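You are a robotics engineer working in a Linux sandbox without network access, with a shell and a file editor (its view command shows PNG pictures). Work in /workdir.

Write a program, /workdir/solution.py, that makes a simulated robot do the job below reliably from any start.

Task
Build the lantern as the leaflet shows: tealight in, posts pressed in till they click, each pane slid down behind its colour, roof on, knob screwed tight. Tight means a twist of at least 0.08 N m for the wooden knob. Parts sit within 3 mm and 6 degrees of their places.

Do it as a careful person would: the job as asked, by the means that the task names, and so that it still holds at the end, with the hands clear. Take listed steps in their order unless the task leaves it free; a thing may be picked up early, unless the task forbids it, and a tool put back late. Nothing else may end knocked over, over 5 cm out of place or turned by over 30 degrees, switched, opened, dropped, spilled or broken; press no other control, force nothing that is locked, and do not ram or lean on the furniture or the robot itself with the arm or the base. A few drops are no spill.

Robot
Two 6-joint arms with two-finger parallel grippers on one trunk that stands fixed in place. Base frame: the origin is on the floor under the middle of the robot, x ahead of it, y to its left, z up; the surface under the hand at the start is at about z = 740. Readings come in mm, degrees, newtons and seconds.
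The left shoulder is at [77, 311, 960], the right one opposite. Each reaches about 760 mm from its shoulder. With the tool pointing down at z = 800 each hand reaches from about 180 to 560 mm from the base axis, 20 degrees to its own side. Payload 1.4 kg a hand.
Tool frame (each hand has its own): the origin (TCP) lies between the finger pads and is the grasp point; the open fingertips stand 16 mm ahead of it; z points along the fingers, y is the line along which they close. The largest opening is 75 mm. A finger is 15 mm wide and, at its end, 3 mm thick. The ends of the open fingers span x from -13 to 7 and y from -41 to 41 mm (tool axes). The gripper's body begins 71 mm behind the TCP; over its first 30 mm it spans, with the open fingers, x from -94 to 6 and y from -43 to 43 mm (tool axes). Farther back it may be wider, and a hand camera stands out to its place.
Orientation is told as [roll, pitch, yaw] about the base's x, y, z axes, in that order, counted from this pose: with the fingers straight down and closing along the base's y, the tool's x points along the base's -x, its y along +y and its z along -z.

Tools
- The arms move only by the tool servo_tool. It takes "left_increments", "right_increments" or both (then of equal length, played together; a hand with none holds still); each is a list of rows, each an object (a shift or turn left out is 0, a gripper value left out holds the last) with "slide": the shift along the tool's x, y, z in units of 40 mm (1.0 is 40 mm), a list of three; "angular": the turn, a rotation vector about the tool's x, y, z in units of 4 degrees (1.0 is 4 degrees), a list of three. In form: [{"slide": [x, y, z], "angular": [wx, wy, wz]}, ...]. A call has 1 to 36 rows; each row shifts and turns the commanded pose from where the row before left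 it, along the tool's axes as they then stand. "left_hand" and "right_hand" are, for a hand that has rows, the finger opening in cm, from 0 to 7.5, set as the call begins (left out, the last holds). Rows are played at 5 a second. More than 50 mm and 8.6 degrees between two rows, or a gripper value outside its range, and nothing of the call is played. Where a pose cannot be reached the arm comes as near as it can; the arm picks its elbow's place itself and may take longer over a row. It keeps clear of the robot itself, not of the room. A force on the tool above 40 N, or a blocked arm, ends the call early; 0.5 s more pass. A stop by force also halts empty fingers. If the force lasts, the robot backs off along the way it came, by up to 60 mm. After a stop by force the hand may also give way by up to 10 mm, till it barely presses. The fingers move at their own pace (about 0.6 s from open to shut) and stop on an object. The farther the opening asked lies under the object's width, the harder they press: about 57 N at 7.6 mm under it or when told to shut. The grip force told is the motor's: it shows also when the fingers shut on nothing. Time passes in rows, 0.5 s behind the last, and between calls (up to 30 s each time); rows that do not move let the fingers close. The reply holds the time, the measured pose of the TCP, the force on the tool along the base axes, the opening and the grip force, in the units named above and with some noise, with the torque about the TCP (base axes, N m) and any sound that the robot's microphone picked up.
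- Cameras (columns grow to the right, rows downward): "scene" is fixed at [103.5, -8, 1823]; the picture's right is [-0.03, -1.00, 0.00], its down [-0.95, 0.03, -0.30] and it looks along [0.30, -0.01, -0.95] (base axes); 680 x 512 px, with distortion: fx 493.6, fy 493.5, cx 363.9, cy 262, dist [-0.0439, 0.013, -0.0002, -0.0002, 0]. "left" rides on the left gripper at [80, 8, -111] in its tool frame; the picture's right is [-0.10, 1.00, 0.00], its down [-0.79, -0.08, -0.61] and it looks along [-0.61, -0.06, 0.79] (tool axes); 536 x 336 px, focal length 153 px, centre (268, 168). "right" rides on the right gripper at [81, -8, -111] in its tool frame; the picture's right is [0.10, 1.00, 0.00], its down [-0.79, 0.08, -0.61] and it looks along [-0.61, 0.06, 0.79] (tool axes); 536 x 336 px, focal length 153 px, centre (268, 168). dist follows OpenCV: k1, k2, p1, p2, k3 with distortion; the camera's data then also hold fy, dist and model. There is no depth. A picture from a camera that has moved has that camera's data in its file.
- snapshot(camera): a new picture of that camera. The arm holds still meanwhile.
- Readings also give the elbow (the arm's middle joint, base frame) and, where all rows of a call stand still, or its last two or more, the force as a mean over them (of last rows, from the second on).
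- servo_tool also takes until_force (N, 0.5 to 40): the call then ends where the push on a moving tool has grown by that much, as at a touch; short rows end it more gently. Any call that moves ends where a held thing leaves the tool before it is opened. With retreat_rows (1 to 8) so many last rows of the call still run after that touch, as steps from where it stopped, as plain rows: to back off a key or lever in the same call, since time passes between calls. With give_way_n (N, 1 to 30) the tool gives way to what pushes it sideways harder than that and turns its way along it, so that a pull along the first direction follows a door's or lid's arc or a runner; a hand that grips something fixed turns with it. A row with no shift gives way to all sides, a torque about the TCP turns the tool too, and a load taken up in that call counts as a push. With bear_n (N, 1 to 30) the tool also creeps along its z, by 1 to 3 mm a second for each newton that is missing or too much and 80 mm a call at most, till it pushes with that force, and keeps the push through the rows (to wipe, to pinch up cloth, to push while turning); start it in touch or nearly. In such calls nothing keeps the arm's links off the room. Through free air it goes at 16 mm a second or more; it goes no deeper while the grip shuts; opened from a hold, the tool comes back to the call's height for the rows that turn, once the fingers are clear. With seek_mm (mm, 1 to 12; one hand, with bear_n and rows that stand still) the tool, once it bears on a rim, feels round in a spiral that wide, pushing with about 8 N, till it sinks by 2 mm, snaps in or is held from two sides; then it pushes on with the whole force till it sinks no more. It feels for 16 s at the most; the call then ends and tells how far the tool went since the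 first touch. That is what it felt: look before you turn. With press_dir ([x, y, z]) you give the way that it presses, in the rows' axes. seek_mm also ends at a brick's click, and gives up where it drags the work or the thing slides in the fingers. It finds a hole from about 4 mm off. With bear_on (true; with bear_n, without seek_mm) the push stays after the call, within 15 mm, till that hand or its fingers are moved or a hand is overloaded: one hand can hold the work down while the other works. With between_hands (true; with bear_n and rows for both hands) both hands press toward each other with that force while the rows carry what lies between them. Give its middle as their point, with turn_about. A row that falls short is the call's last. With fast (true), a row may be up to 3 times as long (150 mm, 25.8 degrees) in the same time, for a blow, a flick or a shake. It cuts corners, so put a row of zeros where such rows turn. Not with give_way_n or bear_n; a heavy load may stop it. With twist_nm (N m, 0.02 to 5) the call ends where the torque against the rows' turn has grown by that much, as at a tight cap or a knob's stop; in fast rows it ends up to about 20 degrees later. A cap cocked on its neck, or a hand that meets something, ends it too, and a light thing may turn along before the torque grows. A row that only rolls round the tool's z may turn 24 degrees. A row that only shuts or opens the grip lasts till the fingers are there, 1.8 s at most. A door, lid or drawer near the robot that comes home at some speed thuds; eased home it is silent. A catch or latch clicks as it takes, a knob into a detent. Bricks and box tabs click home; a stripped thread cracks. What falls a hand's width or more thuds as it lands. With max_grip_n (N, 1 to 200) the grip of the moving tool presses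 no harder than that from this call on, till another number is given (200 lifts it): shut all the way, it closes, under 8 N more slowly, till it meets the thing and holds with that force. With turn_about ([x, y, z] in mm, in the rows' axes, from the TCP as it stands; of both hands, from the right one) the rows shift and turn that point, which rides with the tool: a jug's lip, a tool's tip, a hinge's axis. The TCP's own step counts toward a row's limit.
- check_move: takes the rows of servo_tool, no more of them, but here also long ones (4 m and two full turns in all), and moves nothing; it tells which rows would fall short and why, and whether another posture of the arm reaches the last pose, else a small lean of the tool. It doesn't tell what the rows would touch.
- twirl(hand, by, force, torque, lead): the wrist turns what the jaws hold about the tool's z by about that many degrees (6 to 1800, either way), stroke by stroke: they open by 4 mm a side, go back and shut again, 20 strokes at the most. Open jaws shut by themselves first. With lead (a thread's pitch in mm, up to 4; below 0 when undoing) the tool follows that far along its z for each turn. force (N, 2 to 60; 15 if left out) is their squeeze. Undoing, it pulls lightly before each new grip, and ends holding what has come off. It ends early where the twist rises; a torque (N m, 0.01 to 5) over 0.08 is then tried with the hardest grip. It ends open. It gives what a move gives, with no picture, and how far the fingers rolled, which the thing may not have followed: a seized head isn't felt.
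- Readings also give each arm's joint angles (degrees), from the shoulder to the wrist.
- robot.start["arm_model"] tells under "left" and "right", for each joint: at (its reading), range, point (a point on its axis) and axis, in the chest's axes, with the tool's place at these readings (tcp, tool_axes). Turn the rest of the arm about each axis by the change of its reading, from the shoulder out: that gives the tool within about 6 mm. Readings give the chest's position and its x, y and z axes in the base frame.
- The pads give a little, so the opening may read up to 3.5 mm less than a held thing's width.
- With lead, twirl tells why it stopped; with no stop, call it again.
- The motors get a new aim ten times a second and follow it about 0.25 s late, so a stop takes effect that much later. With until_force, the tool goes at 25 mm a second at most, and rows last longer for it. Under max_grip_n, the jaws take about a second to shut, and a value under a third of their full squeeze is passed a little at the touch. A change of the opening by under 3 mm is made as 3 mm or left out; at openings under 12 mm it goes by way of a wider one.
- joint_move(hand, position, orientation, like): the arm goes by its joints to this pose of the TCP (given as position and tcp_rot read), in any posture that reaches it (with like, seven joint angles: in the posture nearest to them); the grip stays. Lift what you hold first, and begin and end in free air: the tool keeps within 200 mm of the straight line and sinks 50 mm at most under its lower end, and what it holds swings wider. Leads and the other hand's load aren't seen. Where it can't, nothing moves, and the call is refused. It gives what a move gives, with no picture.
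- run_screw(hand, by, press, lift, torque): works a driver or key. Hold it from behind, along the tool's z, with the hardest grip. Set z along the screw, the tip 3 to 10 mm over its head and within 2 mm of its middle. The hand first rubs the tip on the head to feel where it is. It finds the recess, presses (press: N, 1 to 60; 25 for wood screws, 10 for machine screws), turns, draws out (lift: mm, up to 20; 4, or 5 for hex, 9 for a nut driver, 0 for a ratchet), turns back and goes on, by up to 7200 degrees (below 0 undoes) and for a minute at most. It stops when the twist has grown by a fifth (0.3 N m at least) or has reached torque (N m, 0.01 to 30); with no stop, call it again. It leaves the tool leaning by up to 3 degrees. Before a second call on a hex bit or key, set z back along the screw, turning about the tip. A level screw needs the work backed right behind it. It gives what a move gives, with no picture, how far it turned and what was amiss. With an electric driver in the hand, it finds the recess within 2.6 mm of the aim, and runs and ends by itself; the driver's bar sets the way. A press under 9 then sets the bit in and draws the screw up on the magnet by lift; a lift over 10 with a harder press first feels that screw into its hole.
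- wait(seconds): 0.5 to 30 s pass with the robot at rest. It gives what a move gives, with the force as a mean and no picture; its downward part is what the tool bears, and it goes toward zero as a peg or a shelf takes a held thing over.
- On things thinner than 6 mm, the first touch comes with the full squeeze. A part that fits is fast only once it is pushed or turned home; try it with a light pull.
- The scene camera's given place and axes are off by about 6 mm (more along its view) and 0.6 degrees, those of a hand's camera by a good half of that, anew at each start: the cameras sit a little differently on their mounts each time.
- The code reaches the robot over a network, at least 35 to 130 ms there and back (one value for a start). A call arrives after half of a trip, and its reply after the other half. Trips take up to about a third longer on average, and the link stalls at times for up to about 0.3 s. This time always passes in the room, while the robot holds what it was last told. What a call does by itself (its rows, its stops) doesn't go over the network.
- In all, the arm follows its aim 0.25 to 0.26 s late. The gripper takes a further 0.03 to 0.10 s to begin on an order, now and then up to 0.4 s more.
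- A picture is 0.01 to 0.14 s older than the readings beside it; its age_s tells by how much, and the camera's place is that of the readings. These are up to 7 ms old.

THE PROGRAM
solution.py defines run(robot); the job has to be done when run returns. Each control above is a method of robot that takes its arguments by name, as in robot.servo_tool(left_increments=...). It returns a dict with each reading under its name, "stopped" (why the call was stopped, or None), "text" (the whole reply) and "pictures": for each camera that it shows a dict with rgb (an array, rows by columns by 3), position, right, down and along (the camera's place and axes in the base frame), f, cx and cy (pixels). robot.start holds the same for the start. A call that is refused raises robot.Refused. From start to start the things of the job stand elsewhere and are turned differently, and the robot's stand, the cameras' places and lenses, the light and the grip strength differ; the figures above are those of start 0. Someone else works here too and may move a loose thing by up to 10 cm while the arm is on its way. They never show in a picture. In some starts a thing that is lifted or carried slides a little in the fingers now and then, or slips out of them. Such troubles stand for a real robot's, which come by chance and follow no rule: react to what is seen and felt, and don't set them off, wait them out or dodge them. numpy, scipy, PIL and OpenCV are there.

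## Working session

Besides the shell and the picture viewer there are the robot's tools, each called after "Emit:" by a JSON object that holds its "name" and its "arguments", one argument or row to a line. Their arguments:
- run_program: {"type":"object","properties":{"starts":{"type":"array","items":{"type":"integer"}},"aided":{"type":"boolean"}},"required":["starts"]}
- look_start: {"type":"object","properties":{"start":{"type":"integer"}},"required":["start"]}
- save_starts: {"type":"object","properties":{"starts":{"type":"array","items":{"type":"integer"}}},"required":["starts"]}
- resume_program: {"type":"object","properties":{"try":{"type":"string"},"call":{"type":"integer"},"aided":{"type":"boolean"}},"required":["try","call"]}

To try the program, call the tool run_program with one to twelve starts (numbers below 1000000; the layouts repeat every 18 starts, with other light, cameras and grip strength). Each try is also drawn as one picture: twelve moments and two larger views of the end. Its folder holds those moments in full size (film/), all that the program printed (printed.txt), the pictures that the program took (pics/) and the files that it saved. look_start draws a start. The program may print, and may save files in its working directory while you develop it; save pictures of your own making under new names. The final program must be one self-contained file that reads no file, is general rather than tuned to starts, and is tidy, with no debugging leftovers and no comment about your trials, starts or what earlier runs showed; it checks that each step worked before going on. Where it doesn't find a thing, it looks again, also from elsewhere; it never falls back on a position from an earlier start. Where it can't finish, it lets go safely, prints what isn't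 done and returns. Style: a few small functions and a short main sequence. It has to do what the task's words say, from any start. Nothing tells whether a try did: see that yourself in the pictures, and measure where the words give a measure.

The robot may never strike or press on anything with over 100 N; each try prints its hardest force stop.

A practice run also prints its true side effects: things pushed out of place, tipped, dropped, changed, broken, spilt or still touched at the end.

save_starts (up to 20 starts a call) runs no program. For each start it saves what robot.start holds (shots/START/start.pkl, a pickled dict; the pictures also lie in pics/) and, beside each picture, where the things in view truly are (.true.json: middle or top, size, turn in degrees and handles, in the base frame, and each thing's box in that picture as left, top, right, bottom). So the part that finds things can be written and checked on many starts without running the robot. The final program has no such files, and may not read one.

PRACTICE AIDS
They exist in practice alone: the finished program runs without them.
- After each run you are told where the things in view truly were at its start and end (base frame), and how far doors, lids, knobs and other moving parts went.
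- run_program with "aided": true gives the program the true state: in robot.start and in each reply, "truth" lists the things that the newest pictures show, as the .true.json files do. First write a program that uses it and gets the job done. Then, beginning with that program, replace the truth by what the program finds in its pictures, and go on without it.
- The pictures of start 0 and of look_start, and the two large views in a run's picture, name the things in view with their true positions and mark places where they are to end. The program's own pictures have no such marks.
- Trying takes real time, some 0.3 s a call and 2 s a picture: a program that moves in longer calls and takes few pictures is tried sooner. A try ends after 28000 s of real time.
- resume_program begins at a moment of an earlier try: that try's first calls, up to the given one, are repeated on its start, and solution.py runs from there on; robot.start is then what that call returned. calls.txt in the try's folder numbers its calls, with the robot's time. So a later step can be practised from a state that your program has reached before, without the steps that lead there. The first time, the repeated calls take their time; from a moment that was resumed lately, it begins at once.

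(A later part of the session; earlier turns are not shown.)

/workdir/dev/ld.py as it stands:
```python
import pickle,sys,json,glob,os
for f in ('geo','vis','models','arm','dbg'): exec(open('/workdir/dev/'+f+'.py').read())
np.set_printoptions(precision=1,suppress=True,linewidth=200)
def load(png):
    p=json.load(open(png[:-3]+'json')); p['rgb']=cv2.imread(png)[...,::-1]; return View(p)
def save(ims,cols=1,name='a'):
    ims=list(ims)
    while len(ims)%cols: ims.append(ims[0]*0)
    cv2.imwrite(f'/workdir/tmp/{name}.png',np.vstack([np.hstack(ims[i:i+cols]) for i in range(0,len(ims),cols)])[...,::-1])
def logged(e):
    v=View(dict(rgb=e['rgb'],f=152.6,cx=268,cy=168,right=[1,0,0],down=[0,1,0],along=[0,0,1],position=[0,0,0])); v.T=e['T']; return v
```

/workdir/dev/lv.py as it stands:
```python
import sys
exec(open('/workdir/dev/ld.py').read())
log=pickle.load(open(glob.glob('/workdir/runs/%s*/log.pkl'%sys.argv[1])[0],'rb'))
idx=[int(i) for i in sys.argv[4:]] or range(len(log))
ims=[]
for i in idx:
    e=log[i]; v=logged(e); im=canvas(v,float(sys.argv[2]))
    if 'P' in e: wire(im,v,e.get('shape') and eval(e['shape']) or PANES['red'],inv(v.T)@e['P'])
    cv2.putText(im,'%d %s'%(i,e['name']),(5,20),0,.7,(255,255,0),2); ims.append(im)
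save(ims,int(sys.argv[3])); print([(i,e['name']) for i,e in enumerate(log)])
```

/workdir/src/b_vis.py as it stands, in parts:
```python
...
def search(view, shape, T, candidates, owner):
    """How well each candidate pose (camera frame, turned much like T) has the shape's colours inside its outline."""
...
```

Emit:
{"name": "run_program", "arguments": {
  "starts": [18,19,21,22,23,25,27,28],
  "aided": true
}}

```text
start 18: the program ran to its end; ended at 897 s after 596 calls; force stops 0; side effects: none; picture: runs/030_start18/film.png
truly, at the start (base frame, mm): beeswax tealight middle [429.0, -436.0, 747.0], turned -18.0 degrees; red glass pane middle [392.0, -265.0, 798.0], turned -90.0 degrees; blue glass pane middle [492.0, -150.0, 798.0], turned -90.0 degrees; yellow glass pane middle [392.0, -155.0, 798.0], turned -90.0 degrees; green glass pane middle [492.0, -260.0, 798.0], turned -90.0 degrees; lantern roof middle [399.0, 230.0, 777.0], turned -82.0 degrees; grooved lantern post middle [503.0, 325.0, 807.0], turned -90.0 degrees; grooved lantern post middle [503.0, 265.0, 807.0], turned -90.0 degrees; grooved lantern post middle [503.0, 205.0, 807.0], turned -90.0 degrees; grooved lantern post middle [503.0, 145.0, 807.0], turned -90.0 degrees; wooden knob middle [455.0, 380.0, 766.0], turned -90.0 degrees; slate lantern base middle [435.0, 10.0, 759.0], turned -90.0 degrees; lantern board middle [435.0, 10.0, 752.0], turned -90.0 degrees; purple moon cloth middle [368.0, 605.0, 763.0], its own corners [[300.0, 643.0, 740.0], [287.0, 532.0, 741.0], [507.0, 514.0, 740.0], [426.0, 714.0, 740.0]], 38% lying open; lantern leaflet middle [675.0, 49.0, 873.0], turned -92.0 degrees
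truly, at the end (base frame, mm): red glass pane middle [394.0, 9.0, 818.0], turned -90.0 degrees; blue glass pane middle [438.0, -36.0, 818.0], turned 180.0 degrees; green glass pane middle [438.0, 53.0, 818.0], turned -180.0 degrees; lantern roof middle [438.0, 8.0, 891.0], turned -89.0 degrees; grooved lantern post middle [394.0, 52.0, 814.0], turned -90.0 degrees; grooved lantern post middle [394.0, -36.0, 814.0], turned -90.0 degrees; grooved lantern post middle [482.0, 52.0, 814.0], turned -90.0 degrees; grooved lantern post middle [482.0, -36.0, 814.0], turned 180.0 degrees; wooden knob middle [438.0, 8.0, 927.0], turned -59.0 degrees; slate lantern base middle [438.0, 8.0, 759.0], turned -90.0 degrees; lantern board middle [437.0, 9.0, 752.0], turned -90.0 degrees; lantern leaflet middle [675.0, 49.0, 873.0], turned -92.0 degrees
 -> 40.0 0.0
[590 889s]     look l 145 0.92 jump [ 0.1  0.  -0.1  0.   0.   0. ] base [ 1.8 -0.9 -0.1]
[593 891s]     look l 146 0.97 jump [ 0.4  0.3  0.1 -0.   0.   0. ] base [ 1.8 -0.9 -0.1]
[594 891s]     look r 147 0.74 jump [ 0.1  0.2  0.1 -0.   0.   0. ] base [ 1.2 -2.1 -0.4]
[594 891s]      at_home knob [146, 147] 0.76 (0.76 0.77) moved [ 0.3  1.   0.3 -0.2 -0.   0. ] | est [  1.5  -1.1 158. ] true [  3.  -2. 158.] tilt 0
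The lantern is built.
[594 891s]     swing lack 0.90 2 [ -2.4  22.3 191.1]
[595 893s]     swing l [ -1.8  22.6 230. ] yaw 8 lean 41 lag [ 0.5  0.3 -1.1]
[596 897s]     swing l [-71.  190.  198.4] yaw -64 lean 56 lag [-1.   0.  -1.6]
[596 897s] END cpu 34 wall 2240

start 19: the program ran to its end; ended at 438 s after 400 calls; force stops 0; side effects: none; picture: runs/030_start19/film.png
truly, at the start (base frame, mm): beeswax tealight middle [540.0, -383.0, 756.0], turned -108.0 degrees; red glass pane middle [442.0, -265.0, 798.0], turned -90.0 degrees; blue glass pane middle [542.0, -150.0, 798.0], turned -90.0 degrees; yellow glass pane middle [442.0, -155.0, 798.0], turned -90.0 degrees; green glass pane middle [542.0, -260.0, 798.0], turned -90.0 degrees; lantern roof middle [449.0, 230.0, 777.0], turned -82.0 degrees; grooved lantern post middle [553.0, 325.0, 807.0], turned -90.0 degrees; grooved lantern post middle [553.0, 265.0, 807.0], turned -90.0 degrees; grooved lantern post middle [553.0, 205.0, 807.0], turned -90.0 degrees; grooved lantern post middle [553.0, 145.0, 807.0], turned -90.0 degrees; wooden knob middle [496.0, 403.0, 762.0], turned 90.0 degrees; purple moon cloth middle [418.0, 605.0, 763.0], its own corners [[350.0, 643.0, 740.0], [337.0, 532.0, 741.0], [557.0, 514.0, 740.0], [476.0, 714.0, 740.0]], 38% lying open
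truly, at the end (base frame, mm): beeswax tealight middle [486.0, 10.0, 771.0], turned -48.0 degrees; red glass pane middle [442.0, 10.0, 818.0], turned -90.0 degrees; blue glass pane middle [486.0, -34.0, 818.0], turned -180.0 degrees; yellow glass pane middle [530.0, 10.0, 818.0], turned -90.0 degrees; green glass pane middle [543.0, -260.0, 798.0], turned -90.0 degrees; lantern roof middle [449.0, 230.0, 777.0], turned -82.0 degrees; grooved lantern post middle [442.0, 54.0, 814.0], turned -90.0 degrees; grooved lantern post middle [442.0, -34.0, 814.0], turned -90.0 degrees; grooved lantern post middle [530.0, 54.0, 814.0], turned -90.0 degrees; grooved lantern post middle [530.0, -34.0, 814.0], turned -90.0 degrees; wooden knob middle [496.0, 403.0, 762.0], turned 90.0 degrees; slate lantern base middle [486.0, 10.0, 759.0], turned -90.0 degrees; lantern board middle [485.0, 10.0, 752.0], turned -90.0 degrees; lantern leaflet middle [711.0, 23.0, 873.0], turned -91.0 degrees
s]    spot green pane 113 True [  54.3 -269.6  -19.7   -0.1    3.6   -0.3] [89.  43.3 43.3 42.5 42.5 38.7 38.7]
[396 433s]     swing r [  36.  -270.1   96.2] yaw 0 lean 24 lag [-1.  -0.7  0.6]
[397 433s]     look r 114 0.79 jump [ 0.1  0.3 -0.  -0.  -0.  -0. ] base [ 0.3 -0.2 -0.2]
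[397 433s]    spot green pane 114 True [  54.4 -270.4  -19.6   -0.1    3.5   -0.9] [87.5 42.6 42.6 40.4 40.4 33.9 33.9]
[397 433s]   plan green pane inf  cpu 30
no grip takes the green pane to its place; trying again
Stopped, as the green pane could not be fitted. Not fitted: green pane, roof, knob.
[400 438s]     swing r [ -69.3 -191.1  198.6] yaw 65 lean 56 lag [ 0.5 -1.1 -1.4]
[400 438s] END cpu 30 wall 1038

start 21: the program ran to its end; ended at 909 s after 649 calls; force stops 0; side effects: none; picture: runs/030_start21/film.png
truly, at the start (base frame, mm): beeswax tealight middle [511.0, -470.0, 747.0], turned -77.0 degrees; red glass pane middle [442.0, -265.0, 798.0], turned -90.0 degrees; blue glass pane middle [542.0, -150.0, 798.0], turned -90.0 degrees; yellow glass pane middle [442.0, -155.0, 798.0], turned -90.0 degrees; green glass pane middle [542.0, -260.0, 798.0], turned -90.0 degrees; lantern roof middle [449.0, 230.0, 777.0], turned -82.0 degrees; grooved lantern post middle [553.0, 325.0, 807.0], turned -90.0 degrees; grooved lantern post middle [553.0, 265.0, 807.0], turned -90.0 degrees; grooved lantern post middle [553.0, 205.0, 807.0], turned -90.0 degrees; grooved lantern post middle [553.0, 145.0, 807.0], turned -90.0 degrees; wooden knob middle [461.0, 455.0, 753.0], turned -53.0 degrees; purple moon cloth middle [418.0, 605.0, 763.0], its own corners [[350.0, 643.0, 740.0], [337.0, 532.0, 741.0], [557.0, 514.0, 740.0], [476.0, 714.0, 740.0]], 38% lying open
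truly, at the end (base frame, mm): red glass pane middle [444.0, 9.0, 818.0], turned -90.0 degrees; blue glass pane middle [488.0, -36.0, 818.0], turned -180.0 degrees; lantern roof middle [488.0, 9.0, 891.0], turned -89.0 degrees; grooved lantern post middle [444.0, 53.0, 814.0], turned -90.0 degrees; grooved lantern post middle [444.0, -35.0, 814.0], turned -90.0 degrees; grooved lantern post middle [532.0, -35.0, 814.0], turned -90.0 degrees; wooden knob middle [488.0, 9.0, 927.0], turned 106.0 degrees; slate lantern base middle [488.0, 9.0, 759.0], turned -90.0 degrees; lantern board middle [487.0, 9.0, 752.0], turned -90.0 degrees; lantern leaflet middle [717.0, 10.0, 873.0], turned -91.0 degrees
-> 40.0 0.2
[643 901s]     look l 150 0.93 jump [ 0.4 -0.  -0.3  0.   0.   0. ] base [ 1.3 -0.1 -0.3]
[646 903s]     look l 151 0.96 jump [ 0.4  0.  -0.1 -0.   0.1  0. ] base [ 1.4 -0.  -0.1]
[647 903s]     look r 152 0.83 jump [ 0.   0.2  0.1 -0.   0.   0. ] base [ 1.5  0.1 -0. ]
[647 903s]      at_home knob [151, 152] 0.77 (0.77 0.70) moved [ 0.6  0.5  0.5 -0.2 -0.   0. ] | est [  2.    0.6 158.3] true [  3.  -1. 158.] tilt 0
The lantern is built.
[647 903s]     swing lack 0.82 2 [ -3.   29.4 189.7]
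[648 905s]     swing l [ 11.   19.5 233.3] yaw 19 lean 38 lag [ 1.1  0.1 -0.6]
[649 909s]     swing l [-70.2 190.3 199.6] yaw -64 lean 55 lag [-0.4  0.4 -0.4]
[649 909s] END cpu 44 wall 2294

start 22: the program ran to its end; ended at 857 s after 648 calls; force stops 0; side effects: none; picture: runs/030_start22/film.png
truly, at the start (base frame, mm): beeswax tealight middle [525.0, -355.0, 756.0], turned -90.0 degrees; red glass pane middle [442.0, -265.0, 798.0], turned -90.0 degrees; blue glass pane middle [542.0, -150.0, 798.0], turned -90.0 degrees; yellow glass pane middle [442.0, -155.0, 798.0], turned -90.0 degrees; green glass pane middle [542.0, -260.0, 798.0], turned -90.0 degrees; lantern roof middle [449.0, 230.0, 777.0], turned -82.0 degrees; grooved lantern post middle [553.0, 325.0, 807.0], turned -90.0 degrees; grooved lantern post middle [553.0, 265.0, 807.0], turned -90.0 degrees; grooved lantern post middle [553.0, 205.0, 807.0], turned -90.0 degrees; grooved lantern post middle [553.0, 145.0, 807.0], turned -90.0 degrees; wooden knob middle [493.0, 441.0, 753.0], turned 166.0 degrees; purple moon cloth middle [418.0, 605.0, 763.0], its own corners [[350.0, 643.0, 740.0], [337.0, 532.0, 741.0], [557.0, 514.0, 740.0], [476.0, 714.0, 740.0]], 38% lying open
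truly, at the end (base frame, mm): red glass pane middle [444.0, 9.0, 818.0], turned -90.0 degrees; blue glass pane middle [489.0, -36.0, 818.0], turned 180.0 degrees; lantern roof middle [488.0, 9.0, 891.0], turned -89.0 degrees; grooved lantern post middle [444.0, 53.0, 814.0], turned -90.0 degrees; grooved lantern post middle [444.0, -35.0, 814.0], turned -90.0 degrees; grooved lantern post middle [532.0, -35.0, 814.0], turned -90.0 degrees; wooden knob middle [488.0, 9.0, 927.0], turned -166.0 degrees; slate lantern base middle [488.0, 9.0, 759.0], turned -90.0 degrees; lantern board middle [487.0, 9.0, 752.0], turned -90.0 degrees; lantern leaflet middle [717.0, 48.0, 873.0], turned -89.0 degrees
 -> 40.0 0.1
[642 850s]     look l 153 0.89 jump [ 0.5 -0.2 -0.4  0.   0.1  0.1] base [ 1.  -0.2 -0. ]
[645 852s]     look l 154 0.94 jump [ 0.8  0.2 -0.1 -0.   0.1  0.1] base [ 1.  -0.2 -0. ]
[646 852s]     look r 155 0.72 jump [ 0.   0.2  0.  -0.   0.   0. ] base [ 1.4 -1.  -0.2]
[646 852s]      at_home knob [154, 155] 0.79 (0.79 0.75) moved [ 0.2  0.8  0.1 -0.6 -0.1  0. ] | est [  1.6  -0.3 157.9] true [  3.  -1. 158.] tilt 0
The lantern is built.
[646 852s]     swing lack 1.37 2 [ -5.2  23.7 186.4]
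[647 854s]     swing l [ -5.7  23.9 224.8] yaw 6 lean 40 lag [-0.5  0.2 -1.5]
[648 857s]     swing l [-72.  192.2 198.8] yaw -64 lean 56 lag [-2.1  2.3 -1.2]
[648 857s] END cpu 34 wall 2023

start 23: the program ran to its end; ended at 840 s after 597 calls; force stops 0; side effects: none; picture: runs/030_start23/film.png
truly, at the start (base frame, mm): beeswax tealight middle [472.0, -396.0, 755.0], turned -168.0 degrees; red glass pane middle [392.0, -265.0, 798.0], turned -90.0 degrees; blue glass pane middle [492.0, -150.0, 798.0], turned -90.0 degrees; yellow glass pane middle [392.0, -155.0, 798.0], turned -90.0 degrees; green glass pane middle [492.0, -260.0, 798.0], turned -90.0 degrees; lantern roof middle [399.0, 230.0, 777.0], turned -82.0 degrees; grooved lantern post middle [503.0, 325.0, 807.0], turned -90.0 degrees; grooved lantern post middle [503.0, 265.0, 807.0], turned -90.0 degrees; grooved lantern post middle [503.0, 205.0, 807.0], turned -90.0 degrees; grooved lantern post middle [503.0, 145.0, 807.0], turned -90.0 degrees; wooden knob middle [443.0, 341.0, 762.0], turned 157.0 degrees; purple moon cloth middle [368.0, 605.0, 763.0], its own corners [[300.0, 643.0, 740.0], [287.0, 532.0, 741.0], [507.0, 514.0, 740.0], [426.0, 714.0, 740.0]], 38% lying open; slate lantern base middle [435.0, 10.0, 759.0], turned -90.0 degrees; lantern board middle [435.0, 10.0, 752.0], turned -90.0 degrees; lantern leaflet middle [669.0, 30.0, 873.0], turned -90.0 degrees
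truly, at the end (base frame, mm): red glass pane middle [394.0, 7.0, 818.0], turned -90.0 degrees; blue glass pane middle [437.0, -37.0, 818.0], turned -180.0 degrees; lantern roof middle [438.0, 7.0, 891.0], turned 1.0 degrees; grooved lantern post middle [393.0, 51.0, 814.0], turned -90.0 degrees; grooved lantern post middle [394.0, -37.0, 814.0], turned -89.0 degrees; grooved lantern post middle [482.0, -37.0, 814.0], turned -180.0 degrees; wooden knob middle [438.0, 7.0, 927.0], turned -165.0 degrees; slate lantern base middle [437.0, 7.0, 759.0], turned -90.0 degrees; lantern board middle [436.0, 8.0, 752.0], turned -90.0 degrees; lantern leaflet middle [669.0, 30.0, 873.0], turned -90.0 degrees
 -> 39.8 0.1
[591 832s]     look l 140 0.92 jump [ 0.3  0.  -0.1 -0.   0.  -0. ] base [ 0.2 -1.6  0.3]
[594 834s]     look l 141 0.96 jump [ 0.4  0.1 -0.1  0.   0.   0. ] base [ 0.2 -1.6  0.3]
[595 834s]     look r 142 0.73 jump [-0.   0.2  0.1 -0.  -0.   0. ] base [ 1.  -1.9  0. ]
[595 834s]      at_home knob [141, 142] 0.78 (0.78 0.76) moved [ 0.4  0.4  0.2 -0.  -0.   0. ] | est [  1.3  -1.4 157.9] true [  3.  -3. 158.] tilt 0
The lantern is built.
[595 834s]     swing lack 0.93 2 [ -3.8  23.3 190.5]
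[596 836s]     swing l [ -3.7  23.9 230.2] yaw 7 lean 40 lag [ 0.1  0.7 -0.3]
[597 840s]     swing l [-71.  190.8 199.3] yaw -64 lean 55 lag [-1.   0.8 -0.6]
[597 840s] END cpu 32 wall 2117

start 25: the program ran to its end; ended at 439 s after 402 calls; force stops 0; side effects: none; picture: runs/030_start25/film.png
truly, at the start (base frame, mm): beeswax tealight middle [525.0, -405.0, 756.0], turned -90.0 degrees; red glass pane middle [442.0, -315.0, 798.0], turned -90.0 degrees; blue glass pane middle [542.0, -200.0, 798.0], turned -90.0 degrees; yellow glass pane middle [442.0, -205.0, 798.0], turned -90.0 degrees; green glass pane middle [542.0, -310.0, 798.0], turned -90.0 degrees; lantern roof middle [433.0, 194.0, 777.0], turned 4.0 degrees; grooved lantern post middle [553.0, 275.0, 807.0], turned -90.0 degrees; grooved lantern post middle [553.0, 215.0, 807.0], turned -90.0 degrees; grooved lantern post middle [553.0, 155.0, 807.0], turned -90.0 degrees; grooved lantern post middle [553.0, 95.0, 807.0], turned -90.0 degrees; wooden knob middle [495.0, 392.0, 753.0], turned 23.0 degrees; purple moon cloth middle [418.0, 555.0, 763.0], its own corners [[350.0, 593.0, 740.0], [337.0, 482.0, 741.0], [557.0, 464.0, 740.0], [476.0, 664.0, 740.0]], 38% lying open
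truly, at the end (base frame, mm): beeswax tealight middle [486.0, -39.0, 771.0], turned -128.0 degrees; red glass pane middle [442.0, -40.0, 818.0], turned -90.0 degrees; blue glass pane middle [486.0, -84.0, 818.0], turned -180.0 degrees; yellow glass pane middle [530.0, -39.0, 818.0], turned -90.0 degrees; green glass pane middle [543.0, -310.0, 798.0], turned -90.0 degrees; lantern roof middle [433.0, 194.0, 777.0], turned 4.0 degrees; grooved lantern post middle [442.0, 4.0, 814.0], turned -90.0 degrees; grooved lantern post middle [442.0, -84.0, 814.0], turned -89.0 degrees; grooved lantern post middle [530.0, 4.0, 814.0], turned -89.0 degrees; grooved lantern post middle [530.0, -84.0, 814.0], turned -90.0 degrees; wooden knob middle [495.0, 392.0, 753.0], turned 23.0 degrees; slate lantern base middle [486.0, -40.0, 759.0], turned -90.0 degrees; lantern board middle [485.0, -40.0, 752.0], turned -90.0 degrees; lantern leaflet middle [711.0, -51.0, 873.0], turned -92.0 degrees
97 432s]    spot green pane 113 True [  54.6 -270.4  -19.7    0.     4.     0. ] [92.1 40.5 40.5 46.2 46.2 43.8 43.8]
[398 434s]     swing r [  40.  -267.2   98.2] yaw 0 lean 24 lag [-1.6  0.7 -0.1]
[399 434s]     look r 114 0.80 jump [-0.  0. -0. -0. -0.  0.] base [ 0.3 -0.8 -0.2]
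[399 434s]    spot green pane 114 True [  54.6 -270.   -19.9   -0.1    3.3   -0.7] [93.3 44.3 44.3 33.7 33.7 43.1 43.1]
[399 434s]   plan green pane inf  cpu 31
no grip takes the green pane to its place; trying again
Stopped, as the green pane could not be fitted. Not fitted: green pane, roof, knob.
[402 439s]     swing r [ -69.1 -189.2  198.8] yaw 65 lean 56 lag [ 0.9  0.8 -1.2]
[402 439s] END cpu 31 wall 1048

start 27: the program ran to its end; ended at 181 s after 167 calls; force stops 0; side effects: none; picture: runs/030_start27/film.png
truly, at the start (base frame, mm): beeswax tealight middle [490.0, -386.0, 756.0], turned 2.0 degrees; red glass pane middle [392.0, -315.0, 798.0], turned -90.0 degrees; blue glass pane middle [492.0, -200.0, 798.0], turned -90.0 degrees; yellow glass pane middle [392.0, -205.0, 798.0], turned -90.0 degrees; green glass pane middle [492.0, -310.0, 798.0], turned -90.0 degrees; lantern roof middle [395.0, 191.0, 777.0], turned -127.0 degrees; grooved lantern post middle [503.0, 275.0, 807.0], turned -90.0 degrees; grooved lantern post middle [503.0, 215.0, 807.0], turned -90.0 degrees; grooved lantern post middle [503.0, 155.0, 807.0], turned -90.0 degrees; grooved lantern post middle [503.0, 95.0, 807.0], turned -90.0 degrees; wooden knob middle [452.0, 302.0, 762.0], turned -19.0 degrees; purple moon cloth middle [368.0, 555.0, 763.0], its own corners [[300.0, 593.0, 740.0], [287.0, 482.0, 741.0], [507.0, 464.0, 740.0], [426.0, 664.0, 740.0]], 38% lying open
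truly, at the end (base frame, mm): beeswax tealight middle [434.0, -40.0, 771.0], turned -52.0 degrees; red glass pane middle [392.0, -315.0, 798.0], turned -90.0 degrees; blue glass pane middle [492.0, -200.0, 798.0], turned -90.0 degrees; yellow glass pane middle [392.0, -205.0, 798.0], turned -90.0 degrees; green glass pane middle [493.0, -310.0, 798.0], turned -90.0 degrees; lantern roof middle [395.0, 191.0, 777.0], turned -127.0 degrees; grooved lantern post middle [503.0, 275.0, 807.0], turned -90.0 degrees; grooved lantern post middle [503.0, 215.0, 807.0], turned -90.0 degrees; grooved lantern post middle [503.0, 155.0, 807.0], turned -90.0 degrees; grooved lantern post middle [510.0, 97.0, 770.0], turned -91.0 degrees; wooden knob middle [452.0, 302.0, 762.0], turned -19.0 degrees; slate lantern base middle [435.0, -40.0, 759.0], turned -90.0 degrees; lantern board middle [435.0, -40.0, 752.0], turned -90.0 degrees; lantern leaflet middle [670.0, 4.0, 873.0], turned -91.0 degrees
ost 44 True [ 34.4 137.5  -7.3   3.9  89.2   2.4] [83.1 37.6 43.4 46.3 47.3 44.6 54.8 51.2]
[163 174s]     swing l [ 80.9 135.2  63.7] yaw 0 lean 10 lag [-1.   0.3  1.7]
[164 174s]     look l 45 0.80 jump [ 0.  -0.2 -0.   0.  -0.   0. ] base [-0.1  0.2 -0.1]
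[164 174s]    spot post 45 True [ 34.5 138.3  -7.3   4.3  89.6   2.9] [89.  48.4 51.3 60.9 59.2 50.9 50. ]
[164 174s]   plan post inf  cpu 19
no grip takes the post to its place; trying again
Stopped, as the post could not be fitted. Not fitted: post, post, post, post, yellow pane, green pane, red pane, blue pane, roof, knob.
[167 180s]     swing l [-70.2 190.5 199.2] yaw -65 lean 56 lag [-0.2  0.5 -0.8]
[167 180s] END cpu 20 wall 391

start 28: the program ran to its end; ended at 925 s after 657 calls; force stops 0; side effects: none; picture: runs/030_start28/film.png
truly, at the start (base frame, mm): beeswax tealight middle [572.0, -417.0, 747.0], turned 124.0 degrees; red glass pane middle [442.0, -265.0, 798.0], turned -90.0 degrees; blue glass pane middle [542.0, -150.0, 798.0], turned -90.0 degrees; yellow glass pane middle [442.0, -155.0, 798.0], turned -90.0 degrees; green glass pane middle [542.0, -260.0, 798.0], turned -90.0 degrees; lantern roof middle [449.0, 230.0, 777.0], turned -82.0 degrees; grooved lantern post middle [553.0, 325.0, 807.0], turned -90.0 degrees; grooved lantern post middle [553.0, 265.0, 807.0], turned -90.0 degrees; grooved lantern post middle [553.0, 205.0, 807.0], turned -90.0 degrees; grooved lantern post middle [553.0, 145.0, 807.0], turned -90.0 degrees; wooden knob middle [503.0, 444.0, 753.0], turned 98.0 degrees; purple moon cloth middle [418.0, 605.0, 763.0], its own corners [[350.0, 643.0, 740.0], [337.0, 532.0, 741.0], [557.0, 514.0, 740.0], [476.0, 714.0, 740.0]], 38% lying open
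truly, at the end (base frame, mm): red glass pane middle [440.0, 5.0, 818.0], turned -88.0 degrees; blue glass pane middle [487.0, -37.0, 818.0], turned -178.0 degrees; lantern roof middle [484.0, 7.0, 891.0], turned -87.0 degrees; grooved lantern post middle [439.0, 49.0, 814.0], turned -87.0 degrees; grooved lantern post middle [442.0, -39.0, 814.0], turned -87.0 degrees; grooved lantern post middle [530.0, -35.0, 814.0], turned -87.0 degrees; wooden knob middle [484.0, 7.0, 927.0], turned 79.0 degrees; slate lantern base middle [484.0, 7.0, 759.0], turned -88.0 degrees; lantern board middle [486.0, 10.0, 752.0], turned -90.0 degrees; lantern leaflet middle [724.0, 13.0, 873.0], turned -88.0 degrees
 -> 39.8 0.1
[651 917s]     look l 158 0.93 jump [ 0.4 -0.1 -0.2  0.1  0.1  0.1] base [-0.7 -2.9  1.4]
[654 920s]     look l 159 0.97 jump [ 0.7 -0.1 -0.3  0.   0.1  0.1] base [-0.7 -2.9  1.4]
[655 920s]     look r 160 0.79 jump [-0.   0.2  0.2 -0.   0.   0. ] base [-1.2 -3.6  2. ]
[655 920s]      at_home knob [159, 160] 0.67 (0.67 0.66) moved [ 0.2  1.4  0.4 -0.1 -0.1  0. ] | est [ -1.   -2.2 158.1] true [ -1.  -3. 158.] tilt 0
The lantern is built.
[655 920s]     swing lack 0.84 2 [ -3.   26.7 190. ]
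[656 921s]     swing l [ -2.3  26.8 229.3] yaw 8 lean 39 lag [ 0.6  0.1 -0.7]
[657 925s]     swing l [-71.5 190.4 198.3] yaw -64 lean 56 lag [-1.5  0.4 -1.6]
[657 925s] END cpu 35 wall 2202
```

```bash
cd /workdir; for d in runs/030_*; do echo "== $d"; grep -E "trying again|!!|Stopped|Traceback|Error" $d/printed.txt | grep -v -E "snap|torque grew" | cut -c1-200; grep -E "plan " $d/printed.txt | awk '{printf "%s:%s ", $4, ($5=="pane"?$6:$5)}'; echo; done
```

```text
== runs/030_start18
the roof is not where it was; trying again
tealight:4.4 post:1.0 post:1.0 post:1.0 post:1.0 red:2.3 yellow:1.5 blue:2.4 green:2.8 roof:1.0 roof:1.0 knob:3.1 
== runs/030_start19
the tealight does not sit in its place; trying again
no grip takes the green pane to its place; trying again
no grip takes the green pane to its place; trying again
no grip takes the green pane to its place; trying again
no grip takes the green pane to its place; trying again
no grip takes the green pane to its place; trying again
no grip takes the green pane to its place; trying again
Stopped, as the green pane could not be fitted. Not fitted: green pane, roof, knob.
tealight:4.3 tealight:5.2 post:1.0 post:1.0 post:1.0 post:1.0 red:2.0 blue:2.8 yellow:2.5 green:inf green:inf green:inf green:inf green:inf green:inf 
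== runs/030_start21
tealight:4.3 post:1.0 post:1.0 post:1.0 post:1.0 red:2.1 blue:2.6 yellow:2.4 green:8.1 roof:1.0 knob:inf knob:4.5 
== runs/030_start22
the tealight does not sit in its place; trying again
tealight:4.4 tealight:4.5 post:1.0 post:1.0 post:1.0 post:1.0 red:1.8 blue:2.5 yellow:2.7 green:4.0 roof:1.0 knob:5.7 
== runs/030_start23
tealight:5.2 post:1.0 post:1.0 post:1.0 post:1.0 blue:2.3 green:2.3 yellow:2.4 red:2.6 roof:1.0 knob:5.6 
== runs/030_start25
the tealight does not sit in its place; trying again
no grip takes the green pane to its place; trying again
no grip takes the green pane to its place; trying again
no grip takes the green pane to its place; trying again
no grip takes the green pane to its place; trying again
no grip takes the green pane to its place; trying again
no grip takes the green pane to its place; trying again
Stopped, as the green pane could not be fitted. Not fitted: green pane, roof, knob.
tealight:4.5 tealight:4.5 post:1.0 post:1.0 post:1.0 post:1.0 red:3.4 yellow:2.8 blue:3.7 green:inf green:inf green:inf green:inf green:inf green:inf 
== runs/030_start27
the post does not click; trying again
no grip takes the post to its place; trying again
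no grip takes the post to its place; trying again
no grip takes the post to its place; trying again
no grip takes the post to its place; trying again
no grip takes the post to its place; trying again
Stopped, as the post could not be fitted. Not fitted: post, post, post, post, yellow pane, green pane, red pane, blue pane, roof, knob.
tealight:4.6 post:1.0 post:inf post:inf post:inf post:inf post:inf 
== runs/030_start28
the blue pane does not sit in its place; trying again
tealight:4.2 post:1.0 post:1.0 post:1.0 post:1.0 red:2.1 yellow:2.3 blue:2.5 blue:2.1 green:3.5 roof:1.0 knob:5.7 
```

```bash
cd /workdir; grep -v -E "swing |look " runs/030_start27/printed.txt | cut -c1-200 | sed -n '/===== post/,$p' | head -50
```

```text
[62 73s] ===== post 1
[62 73s]   plan post 1.0 yaw -0 lean 50 -> yaw -0 lean 50 cpu 8
[65 77s]      confirm post [22] 0.81 (0.81 0.83) moved [ 0.9  0.4  0.4 -0.  -0.3  0. ] | est [ 68.9 135.4  38.4] true [ 68. 135.  38.] tilt 0
[67 78s]      confirm post [23] 0.85 (0.85 0.86) moved [ 0.5  0.  -0.3  0.3  0.4  0. ] | est [ 69.4 135.5  38. ] true [ 68. 135.  38.] tilt 0
[69 79s]      confirm post [24] 0.90 (0.90 0.90) moved [ 0.4 -0.2 -0.  -0.1  0.5  0. ] | est [ 69.8 135.2  38. ] true [ 68. 135.  38.] tilt 0
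[72 82s]     settled [ 0.   0.5 -0.3] [-0.1 -0.  -0.2] lag [ 0.4 -0.1  0.4]
[73 83s]     fingers l 0 -> 15.3 54.1
[75 85s]      watch post [25] 0.55 (0.55 0.59) moved [-0.4  0.1 -0.1 -0.4 -0.8  0.4] | est [ 68.7 136.   71. ] true [ 70. 135.  49.] tilt 8
[78 87s]      watch post [26, 27] 0.73 (0.29 0.73) moved [ 20.    0.6  13.3  -0.9 -16.5   0.7] | est [ 54.9 -40.8  52.6] true [ 55. -41.  54.] tilt 17
[81 89s]      watch post [28, 29] 0.61 (0.61 0.64) moved [ 0.7  0.4 -1.2 -0.7  0.9  0.5] | est [ 44.2 -46.4  65.2] true [ 44. -44.  61.] tilt 1
[84 92s]     settled [-0.9  0.5 -1.3] [ 0.   0.4 -0.1] lag [-1.8  0.9 -3.2]
[85 92s]       sink [ 0.5  0.  12.9] [-0.1 -0.3  0.1] lag [-1.4  1.  -0.4] limit 6.0 F [ 6.2 -6.1  2.4]
[86 93s]       sink [ 1.1  0.3 12. ] [-0.  -0.3  0.1] lag [-0.8  1.2  2.2] limit 6.0 F [-5.4  5.2  0.9]
[87 94s]       sink [ 6.4 -0.8 11.3] [-0.1 -1.3  0.4] lag [3.  0.5 5.2] limit 6.0 F [ 5.4 -5.   5.1]
[88 96s]       sink [ 6.8 -1.7 10.2] [-0.  -1.3  0.2] lag [ 6.1 -0.9  7.6] limit 6.0 F [-5.2  5.4  2.9]
[91 97s]      watch post [30, 31] 0.58 (0.58 0.60) moved [ 0.9  0.4  0.1 -0.8  2.2  0.6] | est [ 37.3 -40.2  55.6] true [ 37. -39.  57.] tilt 6
[93 98s]     settled [-0.4  0.2  0. ] [ 0.   0.6 -0.2] lag [-1.4  0.5 -2.1]
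[94 99s]       sink [-0.9  1.5 10.3] [ 0.3  0.1 -0.2] lag [-1.9  0.9 -3. ] limit 5.0 F [ 8.5 -9.   0.9]
[95 100s]       sink [1.  0.9 8.5] [ 0.3 -0.1 -0.1] lag [-0.9  0.9 -1.2] limit 5.0 F [ 2.8 -3.6 -0.1]
[96 101s]       sink [1.9 1.3 7. ] [ 0.  -0.4  0.1] lag [0.1 2.  1. ] limit 5.0 F [ 6.3 -6.7  4.2]
[97 102s]       sink [5.3 0.1 5.8] [-0.  -1.3  0.2] lag [2.6 1.6 3.5] limit 5.0 F [ 4.4 -5.9  4.6]
[98 104s]       sink [ 5.8 -0.4  5.3] [-0.  -1.3  0.2] lag [5.1 1.2 6.5] limit 5.0 F [ 6.4 -6.4  6.4]
[101 105s]      watch post [32, 33] 0.57 (0.57 0.54) moved [ 1.2  0.7  0.5 -1.   2.4  0.9] | est [ 42.3 -43.9  62.9] true [ 42. -43.  66.] tilt 7
[104 107s]     settled [ 1.1 -1.1  2.4] [ 0.2 -0.4 -0.3] lag [-0.6 -0.5 -0.8]
[105 109s]       sink [-1.1  2.2 10.8] [0.3 0.2 0.1] lag [-1.6  1.4 -3.8] limit 6.2 F [ 6.6 -7.4  0.4]
[106 110s]       sink [ 0.1 -0.4 11.7] [-0.  -0.2  0. ] lag [-1.6  0.6  0.6] limit 6.2 F [-3.   4.3  0.4]
[107 111s]       sink [-0.6 -0.4  8.2] [ 0.  -0.1 -0. ] lag [-2.2  0.1  0.7] limit 6.2 F [ 1.6 -0.9  1.4]
[108 112s]       sink [3.4 0.3 5.4] [-0.  -0.6  0.3] lag [0.2 0.6 1.5] limit 6.2 F [-1.9  1.6  0.7]
[109 113s]       sink [5.9 0.2 4.5] [-0.1 -1.1  0. ] lag [3.3 0.8 4.2] limit 6.2 F [-3.1  5.2  1.5]
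[110 114s]       sink [ 6.8 -1.9  3.8] [-0.3 -1.2 -0.1] lag [ 6.7 -0.7  7. ] limit 6.2 F [ 6.  -6.6  5.4]
[111 115s]       sink [ 7.6 -2.1  2.9] [-0.2 -1.4  0.1] lag [ 9.9 -2.   9.6] limit 30.0 F [1.2 0.1 4.7]
[112 116s]       sink [ 9.2 -2.2  1.6] [-0.5 -1.1  0.3] lag [13.  -2.7 11.7] limit 30.0 F [-5.4  8.2  4.6]
[113 118s]       sink [10.6 -2.1  0.9] [-0.6 -0.9  0.3] lag [13.5 -3.2 14.4] limit 30.0 F [-5.2  7.2  4.5]
[114 118s]       sink [13.8 -2.5 -0.3] [-0.7 -0.8  0.5] lag [16.5 -4.1 16.6] limit 30.0 F [ 2.8 -0.4  8.9]
[115 120s]       sink [18.8 -2.8 -2. ] [-0.4 -1.1  0.4] lag [18.5 -5.6 18.3] limit 30.0 F [2.1 0.2 8.5]
[116 121s]       sink [24.  -2.3 -4.4] [-0.4 -0.9  0.5] lag [20.5 -6.4 19. ] limit 30.0 F [-3.6  5.1  7.1]
[117 122s]       sink [30.1 -2.5 -6.9] [-0.6 -0.6  0.3] lag [22.1 -6.9 19.4] limit 30.0 F [-2.4  5.5  5.1]
[118 124s]       sink [ 36.6  -3.1 -10.1] [-0.6 -0.1 -0.4] lag [22.8 -7.9 18.3] limit 30.0 F [-2.6  5.6  6.5]
the post does not click; trying again
[122 130s]      watch post [34] 0.24 (0.24 0.33) moved [ 0.   0.1 -0.   0.1  0.2 -0. ] | est [ 64.4 133.7  65.1] true [ 48. 136.  76.] tilt 27
[124 131s]      watch post [35] 0.21 (0.21 0.31) moved [ 0.   0.1 -0.   0.1  0.2 -0.1] | est [ 65.5 134.2  56.2] true [ 49. 137.  67.] tilt 26
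[126 133s]     settled [-0.5 -0.2  0.2] [-0.   0.1  0.1] lag [-2.   0.9  0.2]
[127 134s]       sink [ 0.5  0.1 12.3] [ 0.   0.  -0.1] lag [-1.3  1.   0.8] limit 6.2 F [0.  0.1 1.4]
[128 135s]       sink [-0.  -0.4  9.8] [ 0.   0.  -0.2] lag [-1.4  0.5  1.8] limit 6.2 F [ 0.3 -0.2  1.1]
[129 136s]       sink [-0.4  0.8  4.3] [-0.1 -0.1 -0.1] lag [-2.   1.4 -0.2] limit 6.2 F [ 2.6 -1.1  0.4]
[130 136s]       sink [ 0.3 -0.3  2.2] [-0.2 -0.2 -0.2] lag [-1.9  1.1  1.2] limit 6.2 F [-0.2  0.1  0.9]
[131 137s]       sink [ 0.1  0.2 -2.1] [ 0.2 -0.2  0.1] lag [-2.1  0.9  0.4] limit 6.2 F [-0.6  0.   0.7]
[132 138s]       sink [ 1.5  0.2 -4.8] [ 0.2 -0.2  0.1] lag [-0.9  0.7  1.2] limit 6.2 F [-6.2  3.4 -1.2]
[133 140s]       sink [-0.9  0.7 -8.6] [0.1 0.1 0. ] lag [-1.8  1.2  0.8] limit 6.2 F [-0.7 -0.2  0.5]
[135 142s]     fingers l 40 -> 39.7 0.0
```

```bash
cd /workdir; CROP=60 python src/lv.py 030_start27 3 5 24 25 26 27 28 29 30 31 32 34; sed -n '72,76p' runs/030_start27/calls.txt; grep -E "swing|look" runs/030_start27/printed.txt | sed -n '/^\[6[3-9] /,/^\[8[0-1] /p' | cut -c1-150
```

```text
72 81.7 s servo_tool
73 83.4 s servo_tool
74 85.0 s servo_tool
75 85.0 s snapshot
76 87.2 s servo_tool
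[63 76s]     swing l [ 59.5 139.9 158.5] yaw -3 lean 48 lag [-1.9  0.7 -0.5]
[64 77s]     swing l [ 65.1 135.6 116.8] yaw -0 lean 50 lag [-0.9  0.6  0.8]
[65 77s]     look l 22 0.81 jump [-0.2  2.3  0.9 -0.  -0.2  0.3] base [-0.2  0.2  0.1]
[67 78s]     look l 23 0.81 jump [-0.1 -0.2  0.1  0.1 -0.   0.1] base [-0.3  0.2  0.1]
[69 79s]     look l 24 0.83 jump [-0.1  0.3  0.5  0.   0.1 -0. ] base [-0.1  0.3 -0.1]
[75 85s]     look l 25 0.79 jump [ 1.  -0.6 -0.1  0.   0.   0.1] base [-0.2  0.3  0. ]
[76 87s]     swing l [ 42.3 -42.4 117.1] yaw 0 lean 50 lag [0.5 1.6 1.9]
[77 87s]     look l 26 0.86 jump [ 0.3  0.   2.8 -0.2  0.1  0.5] base [-0.3  0.1  0. ]
[78 87s]     look r 27 0.73 jump [-0.1  0.7 -1.3  0.3 -0.1  0. ] base [-0.3  0.2  0. ]
[80 89s]     look l 28 0.86 jump [-3.1 -2.9 -0.8  0.2 -0.3  0.1] base [-0.1  0.2 -0. ]
```

View /workdir/tmp/a.png

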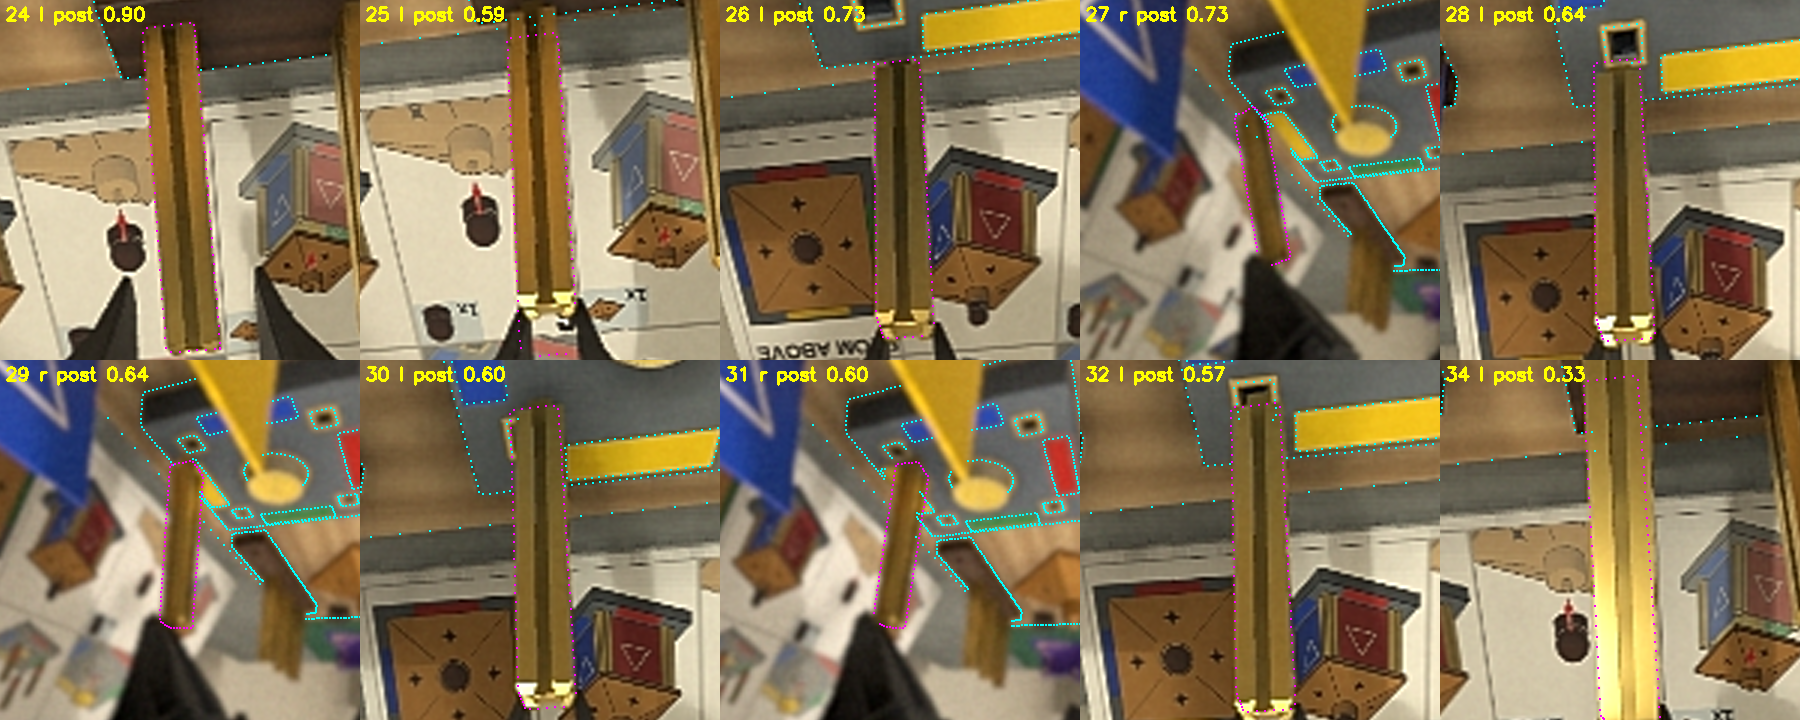

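```bash
cd /workdir; cat > src/odd.py <<'EOF'
"""odd.py RUN... : lines where an estimate moved a lot, was far from the truth or scored low"""
import sys, glob, re, numpy as np
V=lambda s: np.array(s.split(),float)
for r in sys.argv[1:]:
  for f in sorted(glob.glob('/workdir/runs/%s*/printed.txt'%r)):
    print('==',f.split('/')[-2]); n=0
    for l in open(f):
        m=re.search(r'\] (\d\.\d\d) \(.*moved \[(.*?)\]( \| est \[(.*?)\] true \[(.*?)\] tilt (\d+))?',l); show=False
        if m:
            mv=V(m[2]); show=np.abs(mv[:3]).max()>3 or np.abs(mv[3:]).max()>4 or float(m[1])<.45
            if m[3]:
                d=V(m[4])-V(m[5]); show|=np.abs(d).max()>3.6 and np.abs(d).max()<30
        m=re.search(r'look . \d+ (\d\.\d\d) jump',l)
        if m: show=float(m[1])<.45
        show|=bool(re.search('again|Stopped|Traceback|Error|!!',l)) and not re.search('snap|torque grew',l)
        if show and n<int(__import__('os').environ.get('N',14)): print(re.sub(' +',' ',l.strip())[:170]); n+=1
EOF
python src/odd.py 030
```

```text
== 030_start18
[28 33s] confirm tealight [12] 0.92 (0.92 0.92) moved [-0.1 -4.6 0.7 0. 0.6 0.2] | est [ -5.8 -450.4 -21.4] true [ -6. -446. -22.] tilt 0
[30 34s] confirm tealight [13] 0.92 (0.92 0.92) moved [-0.8 -0.6 -0. -0. 0.1 0.2] | est [ -6.6 -451. -21.4] true [ -6. -446. -22.] tilt 0
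[32 36s] confirm tealight [14] 0.71 (0.71 0.78) moved [-0.2 -1.3 0.4 0.5 0.3 -0.1] | est [ -6.8 -452.2 -21. ] true [ -6. -446. -22.] tilt 0
[38 44s] watch tealight [15] 0.73 (0.73 0.76) moved [-0.7 0.1 -0.2 -0. 0.8 -0. ] | est [ -7.1 -451.9 13.2] true [ -7. -447. 12.] tilt 0
[387 419s] confirm roof [106] 0.10 (0.10 0.08) moved [ 1.6 0. 0.7 0.1 -0.4 -0. ] | est [-27.7 187.9 10.4] true [-22. 154. 8.] tilt 0
the roof is not where it was; trying again
== 030_start19
[33 40s] confirm tealight [14] 0.88 (0.74 0.88) moved [ 0.8 -7.7 -5.2 -1.5 -1.2 0.8] | est [ 56.6 -401.2 -17.3] true [ 55. -393. -13.] tilt 0
[39 48s] watch tealight [15] 0.85 (0.85 0.88) moved [-1.6 0.2 -1.1 -0. 0. -0. ] | est [ 56.3 -401.3 17.7] true [ 55. -394. 20.] tilt 0
[45 56s] watch tealight [16, 17] 0.52 (0.52 0.52) moved [-0.6 0.2 -0.5 0. 0.1 -0. ] | est [ 1.1 -1.9 27.4] true [-6. -5. 31.] tilt 2
[48 58s] watch tealight [18, 19] 0.56 (0.56 0.54) moved [ 0.3 0.2 0.4 0. 1.4 -0. ] | est [ 0. -1.1 16.5] true [-7. -4. 21.] tilt 1
[63 73s] at_home tealight [20, 21] 0.93 (0.29 0.93) moved [-3.6 -2.1 4. -6.4 9.7 -0.1] | est [-3.6 -1.6 6.4] true [-4. -3. 6.] tilt 12
the tealight does not sit in its place; trying again
[80 91s] watch tealight [27, 28] 0.52 (0.52 0.52) moved [-4.6 -0.1 -2.1 -0. 0.3 0. ] | est [-1.1 -1. 43.8] true [ 0. -1. 43.] tilt 11
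[86 96s] watch tealight [31, 32] 0.42 (0.42 0.46) moved [-0.2 0.1 0.2 0. 0.7 -0. ] | est [-0.4 -0.9 14.9] true [ 0. -2. 14.] tilt 3
no grip takes the green pane to its place; trying again
no grip takes the green pane to its place; trying again
no grip takes the green pane to its place; trying again
no grip takes the green pane to its place; trying again
no grip takes the green pane to its place; trying again
no grip takes the green pane to its place; trying again
== 030_start21
== 030_start22
[33 39s] confirm tealight [14] 0.71 (0.61 0.71) moved [ 1.3 5.8 -3.4 -1.8 0.6 0.4] | est [ 43.2 -358.8 -16.3] true [ 40. -365. -13.] tilt 0
[39 46s] watch tealight [15] 0.78 (0.78 0.79) moved [ 0.4 0.3 0.1 0. -0.5 -0. ] | est [ 42.6 -362.1 15.8] true [ 39. -365. 20.] tilt 0
[44 53s] watch tealight [16, 17] 0.55 (0.55 0.65) moved [-0. 0.2 -0.3 -0. -0.3 0. ] | est [-1. 3.3 26.8] true [-8. 3. 31.] tilt 1
[47 55s] watch tealight [18, 19] 0.62 (0.48 0.62) moved [ 3.4 0. -6.4 0. -2.4 -0. ] | est [-6.4 2.3 20.1] true [-9. 2. 20.] tilt 1
[59 65s] at_home tealight [20, 21] 0.93 (0.82 0.93) moved [-0.6 -0.1 2. -3. 5.2 0. ] | est [-0.6 0.2 4.5] true [-1. 0. 5.] tilt 7
the tealight does not sit in its place; trying again
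[451 459s] confirm knob [129] 0.84 (0.84 0.81) moved [ 0.2 0.7 -0.8 0.3 0.2 0.4] | est [ 8. 434.6 -17.9] true [ 8. 431. -16.] tilt 90
[453 460s] confirm knob [130] 0.81 (0.81 0.84) moved [ 0.2 0.3 -0.5 -0.1 0. 0.2] | est [ 8.2 434.8 -18.4] true [ 8. 431. -16.] tilt 90
[455 461s] confirm knob [131] 0.73 (0.73 0.79) moved [ 0.2 0. -0.5 0.3 0.2 0.1] | est [ 8.4 434.9 -18.9] true [ 8. 431. -16.] tilt 90
[461 467s] watch knob [132] 0.74 (0.74 0.73) moved [-0.1 0. -0.3 -0. 0. -0. ] | est [ 10.6 434.5 15.9] true [ 10. 430. 19.] tilt 90
[464 473s] look l 133 0.00 jump [0. 0. 0. 0. 0. 0.] base [ 0.1 0.3 -0. ]
[467 475s] look l 135 0.00 jump [0. 0. 0. 0. 0. 0.] base [ 0.5 -0.2 -0. ]
[476 490s] look l 137 0.00 jump [0. 0. 0. 0. 0. 0.] base [ 0.6 -0.3 -0.1]
== 030_start23
[373 388s] confirm roof [104] 0.42 (0.42 0.41) moved [ 0.5 1.6 -0.7 0.4 0.2 0. ] | est [-36.3 222.2 9.3] true [-36. 220. 8.] tilt 0
[426 444s] look l 120 0.00 jump [0. 0. 0. 0. 0. 0.] base [ 0.6 -0.4 0.4]
[429 446s] look l 122 0.00 jump [0. 0. 0. 0. 0. 0.] base [ 0.2 -0.5 0.2]
[441 462s] look l 124 0.00 jump [0. 0. 0. 0. 0. 0.] base [ 0.1 -0.6 0.2]
== 030_start25
[35 46s] confirm tealight [14] 0.72 (0.72 0.74) moved [ 0.2 -0.3 0.6 0.6 0.3 -0.1] | est [ 43.6 -367.4 -15. ] true [ 40. -365. -13.] tilt 0
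[45 60s] watch tealight [16, 17] 0.64 (0.64 0.69) moved [-0.4 0.2 -0.4 -0. 0.1 -0. ] | est [-0.2 -1.1 30.1] true [-7. -2. 33.] tilt 1
[48 62s] watch tealight [18, 19] 0.62 (0.62 0.66) moved [-0. 0.2 -0.1 0. 0.5 -0. ] | est [-1.2 -1.2 16.5] true [-7. -2. 18.] tilt 1
[60 75s] at_home tealight [20, 21] 0.92 (0.52 0.92) moved [-2.4 0.3 3.2 -0.6 9.4 0. ] | est [-2.4 0.5 5.7] true [-3. 0. 6.] tilt 10
the tealight does not sit in its place; trying again
no grip takes the green pane to its place; trying again
no grip takes the green pane to its place; trying again
no grip takes the green pane to its place; trying again
no grip takes the green pane to its place; trying again
no grip takes the green pane to its place; trying again
no grip takes the green pane to its place; trying again
Stopped, as the green pane could not be fitted. Not fitted: green pane, roof, knob.
== 030_start27
[48 57s] watch tealight [18, 19] 0.44 (0.44 0.46) moved [-0.8 0.1 -0.5 -0. -1.4 -0. ] | est [ 0.6 -1.3 15.3] true [-1. -2. 14.] tilt 1
[75 85s] watch post [25] 0.55 (0.55 0.59) moved [-0.4 0.1 -0.1 -0.4 -0.8 0.4] | est [ 68.7 136. 71. ] true [ 70. 135. 49.] tilt 8
[78 87s] watch post [26, 27] 0.73 (0.29 0.73) moved [ 20. 0.6 13.3 -0.9 -16.5 0.7] | est [ 54.9 -40.8 52.6] true [ 55. -41. 54.] tilt 17
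[81 89s] watch post [28, 29] 0.61 (0.61 0.64) moved [ 0.7 0.4 -1.2 -0.7 0.9 0.5] | est [ 44.2 -46.4 65.2] true [ 44. -44. 61.] tilt 1
the post does not click; trying again
[122 130s] watch post [34] 0.24 (0.24 0.33) moved [ 0. 0.1 -0. 0.1 0.2 -0. ] | est [ 64.4 133.7 65.1] true [ 48. 136. 76.] tilt 27
[124 131s] watch post [35] 0.21 (0.21 0.31) moved [ 0. 0.1 -0. 0.1 0.2 -0.1] | est [ 65.5 134.2 56.2] true [ 49. 137. 67.] tilt 26
no grip takes the post to its place; trying again
no grip takes the post to its place; trying again
no grip takes the post to its place; trying again
no grip takes the post to its place; trying again
no grip takes the post to its place; trying again
Stopped, as the post could not be fitted. Not fitted: post, post, post, post, yellow pane, green pane, red pane, blue pane, roof, knob.
== 030_start28
[348 372s] at_home blue pane [94, 95] 0.40 (0.40 0.38) moved [-0. 0.1 -0.2 -0.1 0.1 0.2] | est [ 0.2 -44.1 48.8] true [ 0. -44. 49.] tilt 0
the blue pane does not sit in its place; trying again
[394 420s] at_home blue pane [108, 109] 0.43 (0.43 0.43) moved [ 0. -0. -0.4 0. -0.1 0. ] | est [ -0.8 -46.1 48.6] true [ 1. -46. 49.] tilt 0
[494 539s] look l 138 0.00 jump [0. 0. 0. 0. 0. 0.] base [-1.9 -3.2 2.3]
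[497 541s] look l 140 0.00 jump [0. 0. 0. 0. 0. 0.] base [-1.6 -3.4 2.1]
[508 557s] look l 142 0.00 jump [0. 0. 0. 0. 0. 0.] base [-1.5 -3.6 2. ]
```

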